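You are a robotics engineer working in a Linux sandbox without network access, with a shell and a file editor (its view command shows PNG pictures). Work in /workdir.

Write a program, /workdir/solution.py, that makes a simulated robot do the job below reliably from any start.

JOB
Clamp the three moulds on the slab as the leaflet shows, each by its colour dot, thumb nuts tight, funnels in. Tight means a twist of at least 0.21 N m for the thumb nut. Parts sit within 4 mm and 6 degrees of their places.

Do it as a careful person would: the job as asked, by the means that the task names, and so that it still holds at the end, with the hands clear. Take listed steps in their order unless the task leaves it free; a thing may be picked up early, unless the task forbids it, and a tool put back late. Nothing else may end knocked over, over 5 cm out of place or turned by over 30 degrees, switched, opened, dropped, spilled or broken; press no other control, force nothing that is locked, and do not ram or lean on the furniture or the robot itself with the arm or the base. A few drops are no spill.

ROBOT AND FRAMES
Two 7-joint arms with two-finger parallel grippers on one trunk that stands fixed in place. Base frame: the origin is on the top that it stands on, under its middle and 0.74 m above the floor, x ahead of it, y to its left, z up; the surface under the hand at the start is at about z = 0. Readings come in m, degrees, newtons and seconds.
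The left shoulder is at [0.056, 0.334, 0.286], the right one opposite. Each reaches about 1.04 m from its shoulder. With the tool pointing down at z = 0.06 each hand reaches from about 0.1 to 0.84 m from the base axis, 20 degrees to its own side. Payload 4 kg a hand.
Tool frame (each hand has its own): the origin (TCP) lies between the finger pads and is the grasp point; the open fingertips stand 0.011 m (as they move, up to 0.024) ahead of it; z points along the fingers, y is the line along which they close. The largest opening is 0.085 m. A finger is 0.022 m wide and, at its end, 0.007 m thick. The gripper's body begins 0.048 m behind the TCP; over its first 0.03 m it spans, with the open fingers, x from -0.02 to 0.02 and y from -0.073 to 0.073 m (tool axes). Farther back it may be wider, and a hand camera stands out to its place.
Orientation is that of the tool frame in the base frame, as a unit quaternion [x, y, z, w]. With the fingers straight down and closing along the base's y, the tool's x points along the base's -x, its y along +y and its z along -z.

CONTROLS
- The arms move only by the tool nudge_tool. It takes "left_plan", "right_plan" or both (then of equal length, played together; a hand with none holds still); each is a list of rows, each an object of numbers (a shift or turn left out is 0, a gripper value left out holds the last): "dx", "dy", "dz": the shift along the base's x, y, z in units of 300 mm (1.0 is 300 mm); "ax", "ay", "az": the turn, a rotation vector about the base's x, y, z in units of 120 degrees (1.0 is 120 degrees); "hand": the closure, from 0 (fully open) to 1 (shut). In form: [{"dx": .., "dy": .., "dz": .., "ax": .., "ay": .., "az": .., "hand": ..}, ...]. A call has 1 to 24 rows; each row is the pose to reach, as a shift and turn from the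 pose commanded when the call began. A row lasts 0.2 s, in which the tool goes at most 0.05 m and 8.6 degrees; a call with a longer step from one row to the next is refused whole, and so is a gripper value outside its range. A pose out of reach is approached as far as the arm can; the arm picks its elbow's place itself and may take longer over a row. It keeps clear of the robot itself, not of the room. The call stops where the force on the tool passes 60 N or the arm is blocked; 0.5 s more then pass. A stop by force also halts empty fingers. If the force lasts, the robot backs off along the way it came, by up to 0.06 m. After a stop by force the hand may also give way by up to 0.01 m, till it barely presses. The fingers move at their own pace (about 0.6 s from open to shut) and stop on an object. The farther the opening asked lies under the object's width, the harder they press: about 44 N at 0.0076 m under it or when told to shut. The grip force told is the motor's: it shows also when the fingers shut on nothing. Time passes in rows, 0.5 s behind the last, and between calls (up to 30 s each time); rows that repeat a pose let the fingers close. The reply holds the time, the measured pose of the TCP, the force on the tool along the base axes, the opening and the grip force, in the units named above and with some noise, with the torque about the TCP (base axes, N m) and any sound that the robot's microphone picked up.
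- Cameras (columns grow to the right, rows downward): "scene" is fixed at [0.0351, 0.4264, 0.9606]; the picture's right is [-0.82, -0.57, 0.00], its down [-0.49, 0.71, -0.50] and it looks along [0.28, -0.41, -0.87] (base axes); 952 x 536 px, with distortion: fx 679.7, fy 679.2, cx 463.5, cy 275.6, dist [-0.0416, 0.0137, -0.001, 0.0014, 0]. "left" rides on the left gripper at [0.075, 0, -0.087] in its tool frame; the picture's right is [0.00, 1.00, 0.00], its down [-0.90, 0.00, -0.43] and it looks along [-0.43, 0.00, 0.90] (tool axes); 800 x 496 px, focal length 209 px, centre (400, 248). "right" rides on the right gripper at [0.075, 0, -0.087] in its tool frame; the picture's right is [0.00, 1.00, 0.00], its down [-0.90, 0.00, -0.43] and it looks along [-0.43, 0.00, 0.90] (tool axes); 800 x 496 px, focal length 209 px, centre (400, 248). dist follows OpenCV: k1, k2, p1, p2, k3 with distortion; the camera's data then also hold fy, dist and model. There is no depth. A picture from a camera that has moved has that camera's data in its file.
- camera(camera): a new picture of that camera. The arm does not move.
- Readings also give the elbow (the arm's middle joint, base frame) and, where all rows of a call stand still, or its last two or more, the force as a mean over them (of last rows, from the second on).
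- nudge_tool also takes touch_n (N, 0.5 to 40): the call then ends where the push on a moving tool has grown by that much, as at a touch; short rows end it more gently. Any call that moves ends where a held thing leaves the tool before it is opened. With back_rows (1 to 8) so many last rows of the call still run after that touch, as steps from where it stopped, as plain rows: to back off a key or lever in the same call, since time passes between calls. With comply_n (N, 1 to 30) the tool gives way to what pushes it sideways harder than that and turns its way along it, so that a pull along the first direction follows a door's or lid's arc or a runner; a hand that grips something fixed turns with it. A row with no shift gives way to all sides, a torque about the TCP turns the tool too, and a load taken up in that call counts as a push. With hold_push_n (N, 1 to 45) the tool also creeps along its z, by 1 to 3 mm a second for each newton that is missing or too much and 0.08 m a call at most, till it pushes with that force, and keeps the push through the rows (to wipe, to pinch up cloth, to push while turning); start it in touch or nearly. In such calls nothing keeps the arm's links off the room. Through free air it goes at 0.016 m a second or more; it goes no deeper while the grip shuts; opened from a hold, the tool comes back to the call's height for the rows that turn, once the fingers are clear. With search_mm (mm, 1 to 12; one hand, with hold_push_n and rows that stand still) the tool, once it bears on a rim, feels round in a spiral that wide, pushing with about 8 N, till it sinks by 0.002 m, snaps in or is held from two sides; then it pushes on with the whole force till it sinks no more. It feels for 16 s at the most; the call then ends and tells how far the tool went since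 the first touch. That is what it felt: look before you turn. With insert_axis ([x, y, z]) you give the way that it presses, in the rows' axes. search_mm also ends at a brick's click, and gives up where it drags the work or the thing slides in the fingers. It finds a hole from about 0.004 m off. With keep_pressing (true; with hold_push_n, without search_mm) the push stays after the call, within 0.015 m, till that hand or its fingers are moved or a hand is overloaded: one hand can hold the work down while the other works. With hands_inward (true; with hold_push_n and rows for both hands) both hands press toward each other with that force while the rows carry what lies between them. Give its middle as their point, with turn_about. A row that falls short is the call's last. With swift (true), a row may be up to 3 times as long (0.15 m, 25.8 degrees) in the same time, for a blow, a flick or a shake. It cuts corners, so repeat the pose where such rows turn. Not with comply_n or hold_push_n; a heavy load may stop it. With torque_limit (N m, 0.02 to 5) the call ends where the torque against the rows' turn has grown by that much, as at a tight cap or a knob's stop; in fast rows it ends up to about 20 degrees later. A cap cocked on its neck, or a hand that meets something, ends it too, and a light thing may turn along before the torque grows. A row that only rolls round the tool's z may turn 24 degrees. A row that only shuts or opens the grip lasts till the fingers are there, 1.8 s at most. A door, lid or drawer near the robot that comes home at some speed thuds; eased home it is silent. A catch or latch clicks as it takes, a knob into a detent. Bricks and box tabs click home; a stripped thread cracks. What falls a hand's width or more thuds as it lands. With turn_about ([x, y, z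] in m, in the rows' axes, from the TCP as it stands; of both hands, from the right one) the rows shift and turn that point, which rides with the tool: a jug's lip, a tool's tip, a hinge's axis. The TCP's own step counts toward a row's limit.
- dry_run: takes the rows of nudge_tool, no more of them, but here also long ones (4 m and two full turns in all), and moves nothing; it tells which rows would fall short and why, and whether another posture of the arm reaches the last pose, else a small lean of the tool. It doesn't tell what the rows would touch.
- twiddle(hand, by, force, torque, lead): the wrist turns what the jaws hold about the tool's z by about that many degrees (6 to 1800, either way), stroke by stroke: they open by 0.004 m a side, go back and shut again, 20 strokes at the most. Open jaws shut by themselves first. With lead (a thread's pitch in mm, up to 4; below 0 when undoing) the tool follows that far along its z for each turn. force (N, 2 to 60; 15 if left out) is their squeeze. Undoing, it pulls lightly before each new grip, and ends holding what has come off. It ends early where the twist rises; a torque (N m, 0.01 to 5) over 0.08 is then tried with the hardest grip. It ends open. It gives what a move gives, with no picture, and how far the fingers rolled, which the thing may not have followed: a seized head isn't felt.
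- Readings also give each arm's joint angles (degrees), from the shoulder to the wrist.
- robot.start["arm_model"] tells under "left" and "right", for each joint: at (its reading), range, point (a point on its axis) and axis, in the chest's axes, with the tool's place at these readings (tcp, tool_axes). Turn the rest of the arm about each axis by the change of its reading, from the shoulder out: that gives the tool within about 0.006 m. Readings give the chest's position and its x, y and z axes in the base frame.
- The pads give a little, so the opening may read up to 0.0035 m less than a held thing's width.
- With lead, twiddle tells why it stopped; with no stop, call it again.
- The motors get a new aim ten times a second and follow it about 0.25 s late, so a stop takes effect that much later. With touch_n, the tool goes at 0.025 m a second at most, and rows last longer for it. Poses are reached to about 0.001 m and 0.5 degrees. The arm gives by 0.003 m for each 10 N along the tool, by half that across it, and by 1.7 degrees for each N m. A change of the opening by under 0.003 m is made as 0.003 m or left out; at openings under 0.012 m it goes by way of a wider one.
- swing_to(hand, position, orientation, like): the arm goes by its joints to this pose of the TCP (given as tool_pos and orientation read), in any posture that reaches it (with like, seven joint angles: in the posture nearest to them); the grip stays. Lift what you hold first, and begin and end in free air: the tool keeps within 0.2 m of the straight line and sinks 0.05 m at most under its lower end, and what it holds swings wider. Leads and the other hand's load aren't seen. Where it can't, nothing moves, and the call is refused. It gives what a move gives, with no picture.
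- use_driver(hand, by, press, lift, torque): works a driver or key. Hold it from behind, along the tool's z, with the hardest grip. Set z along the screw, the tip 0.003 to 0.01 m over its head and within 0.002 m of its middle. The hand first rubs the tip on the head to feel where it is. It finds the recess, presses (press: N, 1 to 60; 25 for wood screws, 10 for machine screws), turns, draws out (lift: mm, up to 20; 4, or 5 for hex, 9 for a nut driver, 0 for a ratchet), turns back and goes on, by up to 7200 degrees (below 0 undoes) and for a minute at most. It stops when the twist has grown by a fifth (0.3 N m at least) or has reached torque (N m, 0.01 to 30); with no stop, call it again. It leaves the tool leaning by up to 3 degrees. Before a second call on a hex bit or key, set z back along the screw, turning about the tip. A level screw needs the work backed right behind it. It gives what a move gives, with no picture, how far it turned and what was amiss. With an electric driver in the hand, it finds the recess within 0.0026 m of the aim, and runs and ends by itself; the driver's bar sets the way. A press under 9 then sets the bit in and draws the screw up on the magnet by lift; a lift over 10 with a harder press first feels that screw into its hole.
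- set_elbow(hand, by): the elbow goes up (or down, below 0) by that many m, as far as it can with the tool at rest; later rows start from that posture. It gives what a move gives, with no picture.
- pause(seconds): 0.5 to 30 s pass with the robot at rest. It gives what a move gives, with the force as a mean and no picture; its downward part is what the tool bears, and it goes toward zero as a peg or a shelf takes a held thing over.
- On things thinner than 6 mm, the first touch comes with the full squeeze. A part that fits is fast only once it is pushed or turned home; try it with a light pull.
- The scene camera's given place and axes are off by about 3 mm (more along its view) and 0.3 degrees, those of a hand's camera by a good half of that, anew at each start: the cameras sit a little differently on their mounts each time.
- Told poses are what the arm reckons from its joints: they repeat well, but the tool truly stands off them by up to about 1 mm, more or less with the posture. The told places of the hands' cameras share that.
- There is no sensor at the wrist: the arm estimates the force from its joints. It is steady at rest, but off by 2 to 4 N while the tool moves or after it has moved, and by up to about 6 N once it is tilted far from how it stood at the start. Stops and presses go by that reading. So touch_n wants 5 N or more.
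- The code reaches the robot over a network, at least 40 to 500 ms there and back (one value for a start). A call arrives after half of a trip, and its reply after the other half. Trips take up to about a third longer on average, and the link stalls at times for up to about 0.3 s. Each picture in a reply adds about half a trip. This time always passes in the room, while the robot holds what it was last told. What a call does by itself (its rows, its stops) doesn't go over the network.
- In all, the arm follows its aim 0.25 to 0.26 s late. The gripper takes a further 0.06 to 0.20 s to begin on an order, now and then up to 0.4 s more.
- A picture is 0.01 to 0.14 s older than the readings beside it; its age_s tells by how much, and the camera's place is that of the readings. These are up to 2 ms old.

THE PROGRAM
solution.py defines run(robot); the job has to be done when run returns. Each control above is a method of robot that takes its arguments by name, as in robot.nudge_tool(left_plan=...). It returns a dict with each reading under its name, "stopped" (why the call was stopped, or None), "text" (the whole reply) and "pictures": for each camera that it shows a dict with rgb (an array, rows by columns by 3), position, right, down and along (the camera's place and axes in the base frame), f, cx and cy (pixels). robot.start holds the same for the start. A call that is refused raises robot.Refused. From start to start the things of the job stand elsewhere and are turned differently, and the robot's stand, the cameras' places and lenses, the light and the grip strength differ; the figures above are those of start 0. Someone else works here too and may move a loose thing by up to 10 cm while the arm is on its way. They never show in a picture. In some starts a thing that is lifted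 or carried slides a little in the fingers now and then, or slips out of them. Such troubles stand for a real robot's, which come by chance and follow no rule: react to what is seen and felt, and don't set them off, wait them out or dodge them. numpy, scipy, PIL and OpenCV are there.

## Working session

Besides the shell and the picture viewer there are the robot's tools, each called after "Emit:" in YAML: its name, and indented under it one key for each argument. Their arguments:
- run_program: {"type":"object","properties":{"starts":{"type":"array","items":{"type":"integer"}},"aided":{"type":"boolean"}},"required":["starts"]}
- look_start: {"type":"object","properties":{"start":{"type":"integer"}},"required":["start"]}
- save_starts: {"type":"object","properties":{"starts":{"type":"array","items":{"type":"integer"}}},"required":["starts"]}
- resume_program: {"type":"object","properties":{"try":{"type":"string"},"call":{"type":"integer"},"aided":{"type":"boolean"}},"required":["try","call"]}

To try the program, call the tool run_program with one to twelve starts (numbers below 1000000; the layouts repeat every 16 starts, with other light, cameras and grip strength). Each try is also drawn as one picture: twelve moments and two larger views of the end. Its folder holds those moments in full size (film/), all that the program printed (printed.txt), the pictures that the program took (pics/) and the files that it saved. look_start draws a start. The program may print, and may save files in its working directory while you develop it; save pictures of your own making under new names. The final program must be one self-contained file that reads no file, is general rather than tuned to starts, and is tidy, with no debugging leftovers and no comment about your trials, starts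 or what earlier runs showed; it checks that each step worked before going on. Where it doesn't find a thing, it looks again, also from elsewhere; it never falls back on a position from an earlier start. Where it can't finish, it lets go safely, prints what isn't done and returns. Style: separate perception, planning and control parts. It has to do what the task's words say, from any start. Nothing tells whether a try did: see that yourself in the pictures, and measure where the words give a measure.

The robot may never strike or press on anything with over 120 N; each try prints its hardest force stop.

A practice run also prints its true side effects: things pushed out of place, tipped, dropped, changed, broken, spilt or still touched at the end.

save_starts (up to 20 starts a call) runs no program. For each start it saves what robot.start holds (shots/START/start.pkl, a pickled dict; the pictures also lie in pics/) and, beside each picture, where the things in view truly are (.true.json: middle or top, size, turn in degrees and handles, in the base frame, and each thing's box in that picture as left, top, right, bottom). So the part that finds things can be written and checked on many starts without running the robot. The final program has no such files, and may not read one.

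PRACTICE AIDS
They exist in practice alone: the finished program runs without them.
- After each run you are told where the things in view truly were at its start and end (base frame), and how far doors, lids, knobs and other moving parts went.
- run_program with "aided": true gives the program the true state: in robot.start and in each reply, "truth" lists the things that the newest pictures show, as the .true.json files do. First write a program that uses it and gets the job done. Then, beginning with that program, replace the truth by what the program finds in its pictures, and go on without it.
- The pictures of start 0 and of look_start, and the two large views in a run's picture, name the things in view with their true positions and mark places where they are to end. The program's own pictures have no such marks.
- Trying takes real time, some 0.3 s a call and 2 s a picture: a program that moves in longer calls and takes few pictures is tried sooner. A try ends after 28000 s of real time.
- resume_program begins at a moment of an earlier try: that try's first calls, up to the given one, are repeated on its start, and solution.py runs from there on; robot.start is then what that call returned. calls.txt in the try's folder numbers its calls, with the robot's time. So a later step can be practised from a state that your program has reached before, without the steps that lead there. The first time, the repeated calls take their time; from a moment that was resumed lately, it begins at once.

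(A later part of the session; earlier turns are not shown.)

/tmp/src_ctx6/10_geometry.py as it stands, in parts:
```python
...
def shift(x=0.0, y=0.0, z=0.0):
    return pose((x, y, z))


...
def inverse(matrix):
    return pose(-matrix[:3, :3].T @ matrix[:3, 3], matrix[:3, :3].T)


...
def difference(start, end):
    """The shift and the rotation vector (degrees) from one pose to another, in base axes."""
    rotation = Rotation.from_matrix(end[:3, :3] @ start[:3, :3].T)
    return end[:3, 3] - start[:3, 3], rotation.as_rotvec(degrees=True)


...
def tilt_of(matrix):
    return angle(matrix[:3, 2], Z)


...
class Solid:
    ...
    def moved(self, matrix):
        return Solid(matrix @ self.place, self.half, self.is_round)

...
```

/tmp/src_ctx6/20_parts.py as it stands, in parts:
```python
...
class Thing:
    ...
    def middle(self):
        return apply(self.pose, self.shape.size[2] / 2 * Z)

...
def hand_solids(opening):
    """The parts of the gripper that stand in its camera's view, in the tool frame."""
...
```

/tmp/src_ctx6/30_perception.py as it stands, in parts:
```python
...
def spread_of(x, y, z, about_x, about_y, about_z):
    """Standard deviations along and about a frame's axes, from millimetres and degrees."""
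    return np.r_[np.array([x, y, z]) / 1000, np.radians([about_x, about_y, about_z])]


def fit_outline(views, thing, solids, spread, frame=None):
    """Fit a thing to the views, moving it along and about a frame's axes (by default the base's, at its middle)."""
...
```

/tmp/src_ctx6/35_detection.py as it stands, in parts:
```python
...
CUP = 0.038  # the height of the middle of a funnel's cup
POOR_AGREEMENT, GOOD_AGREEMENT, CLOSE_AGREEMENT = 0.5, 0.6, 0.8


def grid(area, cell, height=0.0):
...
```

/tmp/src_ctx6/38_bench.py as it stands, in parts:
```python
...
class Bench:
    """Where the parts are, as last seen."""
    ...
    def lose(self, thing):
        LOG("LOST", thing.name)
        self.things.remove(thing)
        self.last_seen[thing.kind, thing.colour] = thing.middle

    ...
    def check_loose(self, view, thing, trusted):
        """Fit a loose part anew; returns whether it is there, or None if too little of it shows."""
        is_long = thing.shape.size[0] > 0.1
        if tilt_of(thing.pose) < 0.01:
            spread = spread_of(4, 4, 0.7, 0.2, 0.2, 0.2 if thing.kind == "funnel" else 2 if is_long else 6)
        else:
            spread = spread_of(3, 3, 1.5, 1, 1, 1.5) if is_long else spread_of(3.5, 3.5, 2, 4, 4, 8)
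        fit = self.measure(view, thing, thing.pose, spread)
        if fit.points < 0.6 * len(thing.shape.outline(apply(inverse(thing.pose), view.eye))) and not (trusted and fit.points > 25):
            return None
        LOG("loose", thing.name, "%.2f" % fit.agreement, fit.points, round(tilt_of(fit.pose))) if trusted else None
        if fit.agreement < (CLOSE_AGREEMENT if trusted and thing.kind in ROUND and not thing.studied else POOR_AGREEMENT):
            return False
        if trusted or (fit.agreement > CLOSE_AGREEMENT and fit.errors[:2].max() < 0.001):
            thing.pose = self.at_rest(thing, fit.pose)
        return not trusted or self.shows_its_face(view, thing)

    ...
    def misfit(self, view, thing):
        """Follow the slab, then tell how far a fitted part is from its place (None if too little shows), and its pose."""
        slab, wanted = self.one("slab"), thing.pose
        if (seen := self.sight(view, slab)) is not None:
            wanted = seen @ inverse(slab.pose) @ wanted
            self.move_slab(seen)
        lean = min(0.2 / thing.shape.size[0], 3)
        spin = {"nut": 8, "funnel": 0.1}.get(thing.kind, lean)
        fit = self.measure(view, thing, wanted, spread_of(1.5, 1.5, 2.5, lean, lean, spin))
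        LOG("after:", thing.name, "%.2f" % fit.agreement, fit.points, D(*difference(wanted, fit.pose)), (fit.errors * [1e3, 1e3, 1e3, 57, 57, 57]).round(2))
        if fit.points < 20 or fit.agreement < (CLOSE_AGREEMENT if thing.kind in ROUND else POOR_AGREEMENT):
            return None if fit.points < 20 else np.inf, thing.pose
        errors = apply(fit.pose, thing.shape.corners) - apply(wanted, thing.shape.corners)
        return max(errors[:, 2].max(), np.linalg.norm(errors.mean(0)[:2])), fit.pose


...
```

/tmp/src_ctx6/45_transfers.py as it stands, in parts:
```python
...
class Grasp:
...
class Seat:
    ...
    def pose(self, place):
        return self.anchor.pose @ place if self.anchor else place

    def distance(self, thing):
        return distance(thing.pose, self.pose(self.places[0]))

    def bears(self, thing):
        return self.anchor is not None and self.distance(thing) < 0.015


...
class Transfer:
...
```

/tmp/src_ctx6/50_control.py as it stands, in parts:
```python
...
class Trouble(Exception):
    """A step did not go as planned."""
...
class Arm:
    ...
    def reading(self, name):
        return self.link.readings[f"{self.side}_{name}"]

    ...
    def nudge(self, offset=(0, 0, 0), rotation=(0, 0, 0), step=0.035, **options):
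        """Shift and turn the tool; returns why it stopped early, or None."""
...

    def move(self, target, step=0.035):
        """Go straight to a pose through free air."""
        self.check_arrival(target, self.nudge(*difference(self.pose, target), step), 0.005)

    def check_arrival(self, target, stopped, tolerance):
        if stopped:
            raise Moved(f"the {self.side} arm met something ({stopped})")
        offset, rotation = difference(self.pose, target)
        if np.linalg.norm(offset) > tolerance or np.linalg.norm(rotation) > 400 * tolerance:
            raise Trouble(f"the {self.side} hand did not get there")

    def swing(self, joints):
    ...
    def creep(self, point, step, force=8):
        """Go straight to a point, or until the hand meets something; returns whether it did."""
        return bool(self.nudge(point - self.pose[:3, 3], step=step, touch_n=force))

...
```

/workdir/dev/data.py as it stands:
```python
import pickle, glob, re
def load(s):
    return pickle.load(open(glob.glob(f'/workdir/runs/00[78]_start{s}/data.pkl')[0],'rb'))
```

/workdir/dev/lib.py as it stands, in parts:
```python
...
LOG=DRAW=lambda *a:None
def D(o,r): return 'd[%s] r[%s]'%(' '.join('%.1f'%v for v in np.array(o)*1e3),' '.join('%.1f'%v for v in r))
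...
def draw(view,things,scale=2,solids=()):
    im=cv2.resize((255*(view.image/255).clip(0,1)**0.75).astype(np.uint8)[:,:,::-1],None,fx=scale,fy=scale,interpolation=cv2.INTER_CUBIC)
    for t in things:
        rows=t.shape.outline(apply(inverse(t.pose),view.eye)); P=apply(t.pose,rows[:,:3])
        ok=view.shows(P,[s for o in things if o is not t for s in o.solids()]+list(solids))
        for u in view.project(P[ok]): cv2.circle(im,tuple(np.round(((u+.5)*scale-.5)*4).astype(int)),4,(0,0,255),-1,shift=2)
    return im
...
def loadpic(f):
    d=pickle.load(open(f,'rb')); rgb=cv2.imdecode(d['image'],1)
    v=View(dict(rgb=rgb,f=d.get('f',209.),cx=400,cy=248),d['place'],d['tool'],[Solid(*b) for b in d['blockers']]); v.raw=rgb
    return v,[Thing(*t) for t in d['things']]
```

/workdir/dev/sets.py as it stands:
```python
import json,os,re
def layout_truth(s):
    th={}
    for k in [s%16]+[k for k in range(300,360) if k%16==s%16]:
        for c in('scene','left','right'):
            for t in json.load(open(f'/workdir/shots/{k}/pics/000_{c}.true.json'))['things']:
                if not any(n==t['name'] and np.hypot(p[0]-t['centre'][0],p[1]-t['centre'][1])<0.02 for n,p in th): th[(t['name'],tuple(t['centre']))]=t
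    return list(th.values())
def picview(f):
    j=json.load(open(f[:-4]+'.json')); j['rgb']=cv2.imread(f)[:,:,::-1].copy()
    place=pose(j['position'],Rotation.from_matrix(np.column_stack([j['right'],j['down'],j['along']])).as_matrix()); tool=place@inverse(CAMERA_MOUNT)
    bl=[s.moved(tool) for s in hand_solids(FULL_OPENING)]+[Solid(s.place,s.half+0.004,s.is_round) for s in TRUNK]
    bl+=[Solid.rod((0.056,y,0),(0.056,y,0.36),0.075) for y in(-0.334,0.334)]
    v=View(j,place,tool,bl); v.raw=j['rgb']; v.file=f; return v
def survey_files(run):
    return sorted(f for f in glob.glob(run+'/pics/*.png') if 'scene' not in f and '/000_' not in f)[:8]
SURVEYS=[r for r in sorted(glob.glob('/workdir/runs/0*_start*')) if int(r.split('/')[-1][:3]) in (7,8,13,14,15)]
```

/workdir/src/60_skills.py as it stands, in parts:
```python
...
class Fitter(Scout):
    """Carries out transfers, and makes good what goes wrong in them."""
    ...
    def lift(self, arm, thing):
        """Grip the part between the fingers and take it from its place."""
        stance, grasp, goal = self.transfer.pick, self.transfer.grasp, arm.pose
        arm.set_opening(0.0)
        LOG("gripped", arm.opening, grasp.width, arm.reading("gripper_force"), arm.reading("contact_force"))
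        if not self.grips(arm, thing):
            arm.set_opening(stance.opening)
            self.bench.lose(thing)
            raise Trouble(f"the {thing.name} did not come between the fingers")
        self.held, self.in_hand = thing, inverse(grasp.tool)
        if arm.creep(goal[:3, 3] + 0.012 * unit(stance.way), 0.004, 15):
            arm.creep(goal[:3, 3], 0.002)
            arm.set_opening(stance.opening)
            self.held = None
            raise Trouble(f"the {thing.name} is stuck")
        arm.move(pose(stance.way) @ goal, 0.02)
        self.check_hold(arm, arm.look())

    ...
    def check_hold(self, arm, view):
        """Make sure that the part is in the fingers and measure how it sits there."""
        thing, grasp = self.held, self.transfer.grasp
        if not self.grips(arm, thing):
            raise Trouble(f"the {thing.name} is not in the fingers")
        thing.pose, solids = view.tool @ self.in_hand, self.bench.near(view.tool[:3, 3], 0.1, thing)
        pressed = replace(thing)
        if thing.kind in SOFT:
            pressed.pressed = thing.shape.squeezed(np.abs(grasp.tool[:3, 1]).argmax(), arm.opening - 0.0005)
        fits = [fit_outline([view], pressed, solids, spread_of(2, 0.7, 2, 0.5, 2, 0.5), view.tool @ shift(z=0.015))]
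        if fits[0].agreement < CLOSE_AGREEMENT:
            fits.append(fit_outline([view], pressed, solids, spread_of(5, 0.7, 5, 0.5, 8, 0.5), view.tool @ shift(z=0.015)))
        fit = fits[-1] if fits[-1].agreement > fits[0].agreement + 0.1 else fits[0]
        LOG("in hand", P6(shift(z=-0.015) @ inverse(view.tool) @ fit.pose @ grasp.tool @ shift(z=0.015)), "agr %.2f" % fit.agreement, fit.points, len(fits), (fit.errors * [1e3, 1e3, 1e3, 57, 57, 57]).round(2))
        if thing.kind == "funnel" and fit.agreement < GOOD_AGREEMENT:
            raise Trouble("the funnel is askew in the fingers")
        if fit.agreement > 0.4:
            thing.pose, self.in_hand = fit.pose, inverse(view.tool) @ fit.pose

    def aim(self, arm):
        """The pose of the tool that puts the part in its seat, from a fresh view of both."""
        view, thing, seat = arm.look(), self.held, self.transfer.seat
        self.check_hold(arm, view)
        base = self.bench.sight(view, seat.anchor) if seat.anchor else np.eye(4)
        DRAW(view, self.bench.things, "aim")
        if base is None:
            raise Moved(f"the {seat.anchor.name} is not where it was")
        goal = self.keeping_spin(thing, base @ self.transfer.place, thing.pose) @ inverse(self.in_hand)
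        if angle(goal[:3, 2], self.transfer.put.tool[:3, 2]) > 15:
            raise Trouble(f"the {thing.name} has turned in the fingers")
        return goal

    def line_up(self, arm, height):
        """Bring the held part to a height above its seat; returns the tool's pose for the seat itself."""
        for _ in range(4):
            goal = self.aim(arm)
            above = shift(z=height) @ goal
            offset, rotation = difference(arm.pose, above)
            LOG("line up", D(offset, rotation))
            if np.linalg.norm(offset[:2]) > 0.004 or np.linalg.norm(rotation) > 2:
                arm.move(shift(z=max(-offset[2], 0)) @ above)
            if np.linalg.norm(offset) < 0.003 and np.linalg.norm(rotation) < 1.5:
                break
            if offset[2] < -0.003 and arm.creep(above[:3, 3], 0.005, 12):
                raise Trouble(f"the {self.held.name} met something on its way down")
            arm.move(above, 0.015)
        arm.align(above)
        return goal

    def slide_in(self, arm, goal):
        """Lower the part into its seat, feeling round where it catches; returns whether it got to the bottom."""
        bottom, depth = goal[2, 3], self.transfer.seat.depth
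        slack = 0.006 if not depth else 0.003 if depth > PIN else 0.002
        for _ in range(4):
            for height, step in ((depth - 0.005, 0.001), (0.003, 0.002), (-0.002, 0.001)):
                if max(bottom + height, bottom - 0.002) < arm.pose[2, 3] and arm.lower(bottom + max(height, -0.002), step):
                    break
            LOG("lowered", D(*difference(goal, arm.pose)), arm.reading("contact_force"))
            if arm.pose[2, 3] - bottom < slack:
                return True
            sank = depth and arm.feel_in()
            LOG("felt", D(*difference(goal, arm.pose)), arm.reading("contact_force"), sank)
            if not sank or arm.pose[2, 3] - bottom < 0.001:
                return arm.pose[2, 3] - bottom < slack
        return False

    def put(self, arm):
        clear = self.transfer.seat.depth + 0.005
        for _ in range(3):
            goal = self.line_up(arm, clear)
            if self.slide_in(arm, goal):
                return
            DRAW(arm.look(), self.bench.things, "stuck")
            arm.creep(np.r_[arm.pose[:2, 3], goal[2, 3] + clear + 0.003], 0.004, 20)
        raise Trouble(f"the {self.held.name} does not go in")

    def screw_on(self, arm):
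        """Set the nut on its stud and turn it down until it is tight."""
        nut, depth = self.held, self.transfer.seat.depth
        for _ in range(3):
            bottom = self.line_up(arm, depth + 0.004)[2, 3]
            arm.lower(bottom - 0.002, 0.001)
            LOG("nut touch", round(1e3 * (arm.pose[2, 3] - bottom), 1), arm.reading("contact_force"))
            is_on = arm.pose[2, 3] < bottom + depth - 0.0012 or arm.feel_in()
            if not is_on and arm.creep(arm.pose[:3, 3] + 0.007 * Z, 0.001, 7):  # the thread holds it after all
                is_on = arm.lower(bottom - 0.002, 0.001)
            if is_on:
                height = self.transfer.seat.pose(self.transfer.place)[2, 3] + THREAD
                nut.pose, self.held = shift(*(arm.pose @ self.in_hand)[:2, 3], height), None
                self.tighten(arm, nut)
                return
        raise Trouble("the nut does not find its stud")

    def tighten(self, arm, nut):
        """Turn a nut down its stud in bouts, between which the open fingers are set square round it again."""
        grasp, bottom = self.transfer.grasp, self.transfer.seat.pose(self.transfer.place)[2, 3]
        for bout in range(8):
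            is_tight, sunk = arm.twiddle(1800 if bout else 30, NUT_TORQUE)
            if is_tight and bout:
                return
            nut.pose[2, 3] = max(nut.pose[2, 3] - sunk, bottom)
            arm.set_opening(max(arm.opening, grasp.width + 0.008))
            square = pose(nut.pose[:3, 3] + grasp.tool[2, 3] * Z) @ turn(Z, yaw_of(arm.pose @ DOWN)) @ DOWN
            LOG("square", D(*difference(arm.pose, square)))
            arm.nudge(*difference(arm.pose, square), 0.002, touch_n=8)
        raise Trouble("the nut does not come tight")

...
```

```bash
cd /workdir; python3 - <<'E'
def sub(f,a,b,n=1):
    s=open(f).read(); assert s.count(a)==n,(f,a,s.count(a)); open(f,'w').write(s.replace(a,b))
f='src/45_transfers.py'
sub(f,'''        return self.anchor is not None and self.distance(thing) < 0.015
''','''        offset = (thing.pose - self.pose(self.places[0]))[:3, 3]
        return self.anchor is not None and np.linalg.norm(offset[:2]) < 0.005 and abs(offset[2]) < 0.015
''')
f='src/50_control.py'
sub(f,'''    def move(self, target, step=0.035):
        """Go straight to a pose through free air."""
        self.check_arrival(target, self.nudge(*difference(self.pose, target), step), 0.005)
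''','''    def move(self, target, step=0.035, tolerance=0.005):
        """Go straight to a pose through free air."""
        self.check_arrival(target, self.nudge(*difference(self.pose, target), step), tolerance)
''')
sub(f,'''            raise Trouble(f"the {self.side} hand did not get there")
''','''            LOG("short by", D(offset, rotation), self.reading("joint angles"), self.link.readings["text"][:200])
            raise Trouble(f"the {self.side} hand did not get there")
''')
f='src/60_skills.py'
sub(f,'''        arm.move(pose(stance.way) @ goal, 0.02)
''','''        arm.move(pose(stance.way) @ goal, 0.02, 0.02)
''')
sub(f,'''        """Make sure that the part is in the fingers and measure how it sits there."""''','''        """Make sure that the part is in the fingers and measure how it sits there; returns how well its outline fits."""''')
sub(f,'''        if thing.kind == "funnel" and fit.agreement < GOOD_AGREEMENT:
            raise Trouble("the funnel is askew in the fingers")
        if fit.agreement > 0.4:
            thing.pose, self.in_hand = fit.pose, inverse(view.tool) @ fit.pose
''','''        if fit.agreement > 0.4:
            thing.pose, self.in_hand = fit.pose, inverse(view.tool) @ fit.pose
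        return fit.agreement
''')
sub(f,'''        self.check_hold(arm, view)
        base =''','''        if self.check_hold(arm, view) < GOOD_AGREEMENT and thing.kind == "funnel":
            raise Trouble("the funnel is askew in the fingers")
        base =''')
sub(f,'''        for _ in range(4):
            for height, step in ((depth - 0.005''','''        for turn_number in range(4):
            for height, step in ((depth - 0.005''')
sub(f,'''            if arm.pose[2, 3] - bottom < slack:
                return True
''','''            may_tilt = depth and self.held.kind in LONG and not turn_number  # with one end caught on its stud
            if arm.pose[2, 3] - bottom < (0.0008 if may_tilt else slack):
                return True
''')
sub(f,'''        for _ in range(3):
            bottom = self.line_up(arm, depth + 0.004)[2, 3]''','''        for _ in range(4):
            bottom = self.line_up(arm, depth + 0.004)[2, 3]''')
sub(f,'''            if not is_on and arm.creep(arm''','''            to_seat = difference(arm.pose, self.aim(arm))[0]
            LOG("nut check", is_on, (1e3 * to_seat).round(1))
            is_on = is_on and np.linalg.norm(to_seat[:2]) < 0.0025 and -to_seat[2] < depth - 0.0006
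            if not is_on and arm.creep(arm''')
sub(f,'''            if is_tight and bout:
                return
''','''            if arm.opening < grasp.width - 0.005:
                self.bench.lose(nut)
                raise Trouble("the nut has come off its stud")
            if is_tight and bout:
                return
''')
f='src/35_detection.py'
sub(f,'''POOR_AGREEMENT, GOOD_AGREEMENT, CLOSE_AGREEMENT = 0.5, 0.6, 0.8
''','''POOR_AGREEMENT, GOOD_AGREEMENT, CLOSE_AGREEMENT = 0.5, 0.6, 0.8
SURE_AGREEMENT = {"nut": GOOD_AGREEMENT, "funnel": 0.75}  # a round outline fits fairly well in wrong poses too
''')
f='src/38_bench.py'
sub(f,'''(CLOSE_AGREEMENT if trusted and thing.kind in ROUND and not thing.studied else POOR_AGREEMENT)''','''(SURE_AGREEMENT.get(thing.kind, POOR_AGREEMENT) if trusted and not thing.studied else POOR_AGREEMENT)''')
sub(f,'''(CLOSE_AGREEMENT if thing.kind in ROUND else POOR_AGREEMENT)''','''SURE_AGREEMENT.get(thing.kind, POOR_AGREEMENT)''')
E
sed -i 's/turn_number/attempt/g' src/60_skills.py
cat /tmp/w/k1.py | head -30; ls runs/020_start219/pics | tail -20
```

```text
exec(open('/workdir/dev/lib.py').read())
import re
for r in sorted(glob.glob('/workdir/runs/01[4-9]_start*')):
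    L=open(r+'/log.txt').read().split('\n'); out=[]
    for i,l in enumerate(L):
        if re.search(r' pick (nut|funnel)',l):
            kind=l.split()[3]; pic=L[i-1].split()[-1]; v,things=loadpic(r+'/'+pic+'.pkl'); b=Bench(); b.things=things
            if not b.all(kind): continue
            t=min(b.all(kind),key=lambda t:np.linalg.norm(t.middle-apply(v.tool,0.06*Z))); rec=[]; LOG=lambda *a:rec.append(a)
            b.check_loose(v,t,True); out+=['%s%s:%s'%(kind[0],a[4],a[2])+('*'+pic if float(a[2])<.85 else '') for a in rec if a[0]=='loose']
    print(r[-3:],*out)
436_right.json
436_right.png
438_right.json
438_right.png
440_right.json
440_right.png
442_right.json
442_right.png
444_right.json
444_right.png
446_right.json
446_right.png
449_right.json
449_right.png
451_right.json
451_right.png
```

```bash
cd /workdir; ls runs/020_start219/pics | grep png | tail -12 | tr '\n' ' '; cat > /tmp/w/c3.py <<'E'
exec(open('/workdir/dev/lib.py').read()); exec(open('/workdir/dev/sets.py').read())
LOG=print
v0,things=loadpic('/workdir/runs/018_start219/o054.pkl')
nut=max([t for t in things if t.kind=='nut'],key=lambda t:t.pose[2,3]); in_hand=inverse(v0.tool)@nut.pose
mount=inverse(v0.tool@CAMERA_MOUNT)@v0.place
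for f in sorted(glob.glob('/workdir/runs/020_start219/pics/*.png'))[-8:-4]:
    v=picview(f); v.blockers=[s.moved(v.tool) for s in hand_solids(0.0304)]; v.place=v.place@mount
    F=Fitter.__new__(Fitter); F.bench=Bench(); F.bench.things=things; F.held=nut; F.in_hand=in_hand
    class A: opening=0.0304
    F.transfer=Transfer('right',Grasp(inverse(in_hand),0.03,0),None,None,None,None,0)
    F.check_hold(A,v); print(f[-14:],nut.middle.round(4),round(tilt_of(nut.pose),1),v.tool[:3,3].round(4))
E
python3 /tmp/w/c3.py
```

```text
436_right.png 438_right.png 440_right.png 442_right.png 444_right.png 446_right.png 449_right.png 451_right.png in hand d[-3.8 -0.1 -2.0] r[-0.0 0.3 0.0] agr 0.58 48 2 [0.79 0.17 0.99 0.49 1.45 0.49]
/436_right.png [0.3691 0.077  0.0978] 0.2 [0.3691 0.0821 0.1162]
in hand d[-3.9 -0.2 -1.6] r[0.0 -0.1 0.0] agr 0.62 50 2 [0.89 0.16 1.08 0.49 1.44 0.49]
/438_right.png [0.3694 0.0758 0.097 ] 0.1 [0.3695 0.0811 0.1157]
in hand d[-3.1 -0.0 -2.5] r[-0.0 -0.1 -0.0] agr 0.52 50 2 [0.86 0.18 1.03 0.49 1.8  0.49]
/440_right.png [0.3665 0.0794 0.0979] 0.2 [0.3703 0.0816 0.1158]
in hand d[-1.4 -0.0 -5.0] r[-0.0 9.0 -0.0] agr 0.67 49 2 [0.75 0.2  0.92 0.49 1.3  0.49]
/442_right.png [0.3686 0.0822 0.1002] 9.0 [0.3703 0.0814 0.1157]
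```

```bash
cd /workdir; cat >> /tmp/w/c3.py <<'E'
    OUT=globals().setdefault('OUT',[]); OUT.append(draw(v,[nut],4)[840:1340,1350:1850])
cv2.imwrite('/tmp/a.png',np.hstack(OUT[:3]))
E
python3 /tmp/w/c3.py >/dev/null
```

```text
(no output)
```

View /tmp/a.png

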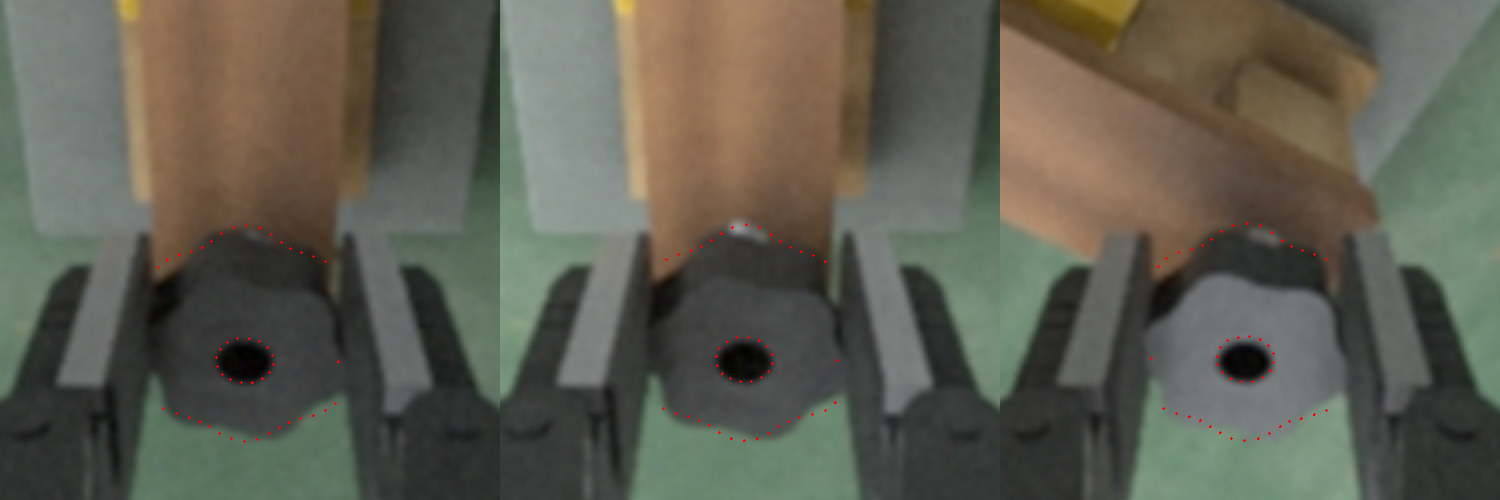

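```bash
cd /workdir; python3 - <<'E'
def sub(f,a,b,n=1):
    s=open(f).read(); assert s.count(a)==n,(f,a,s.count(a)); open(f,'w').write(s.replace(a,b))
f='src/60_skills.py'
sub(f,'''            fits.append(fit_outline([view], pressed, solids, spread_of(5, 0.7, 5, 0.5, 8, 0.5), view.tool @ shift(z=0.015)))
''','''            slid = spread_of(5, 0.7, 5, 0.5, 8, 12 if thing.kind == "nut" else 0.5)
            fits.append(fit_outline([view], pressed, solids, slid, view.tool @ shift(z=0.015)))
''')
E
python3 /tmp/w/c3.py; bash build.sh; python3 dev/lint.py solution.py | grep -v "unused local"
```

```text
in hand d[-5.1 -0.3 -0.9] r[-0.1 1.2 -16.7] agr 0.98 54 2 [0.47 0.16 0.65 0.46 1.04 1.19]
/436_right.png [0.3692 0.0758 0.0967] 1.3 [0.3691 0.0821 0.1162]
in hand d[-5.1 -0.3 -1.0] r[-0.1 1.5 -16.9] agr 0.96 54 2 [0.5  0.16 0.68 0.45 1.03 1.14]
/438_right.png [0.3696 0.0749 0.0963] 1.6 [0.3695 0.0811 0.1157]
in hand d[-4.6 -0.3 -1.7] r[0.0 2.4 -15.8] agr 0.94 54 2 [0.55 0.19 0.75 0.47 1.24 1.66]
/440_right.png [0.3654 0.0788 0.097 ] 2.8 [0.3703 0.0816 0.1158]
in hand d[-4.5 -0.3 -1.8] r[0.1 2.4 -15.6] agr 1.00 54 2 [0.47 0.17 0.65 0.46 1.02 1.37]
/442_right.png [0.3654 0.084  0.0971] 2.6 [0.3703 0.0814 0.1157]
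never used: ['run']
self/arm/bench attrs not defined: ['CARRY_HEIGHT', 'CELL', 'LEVELS', 'STEP', 'TALLEST']
```

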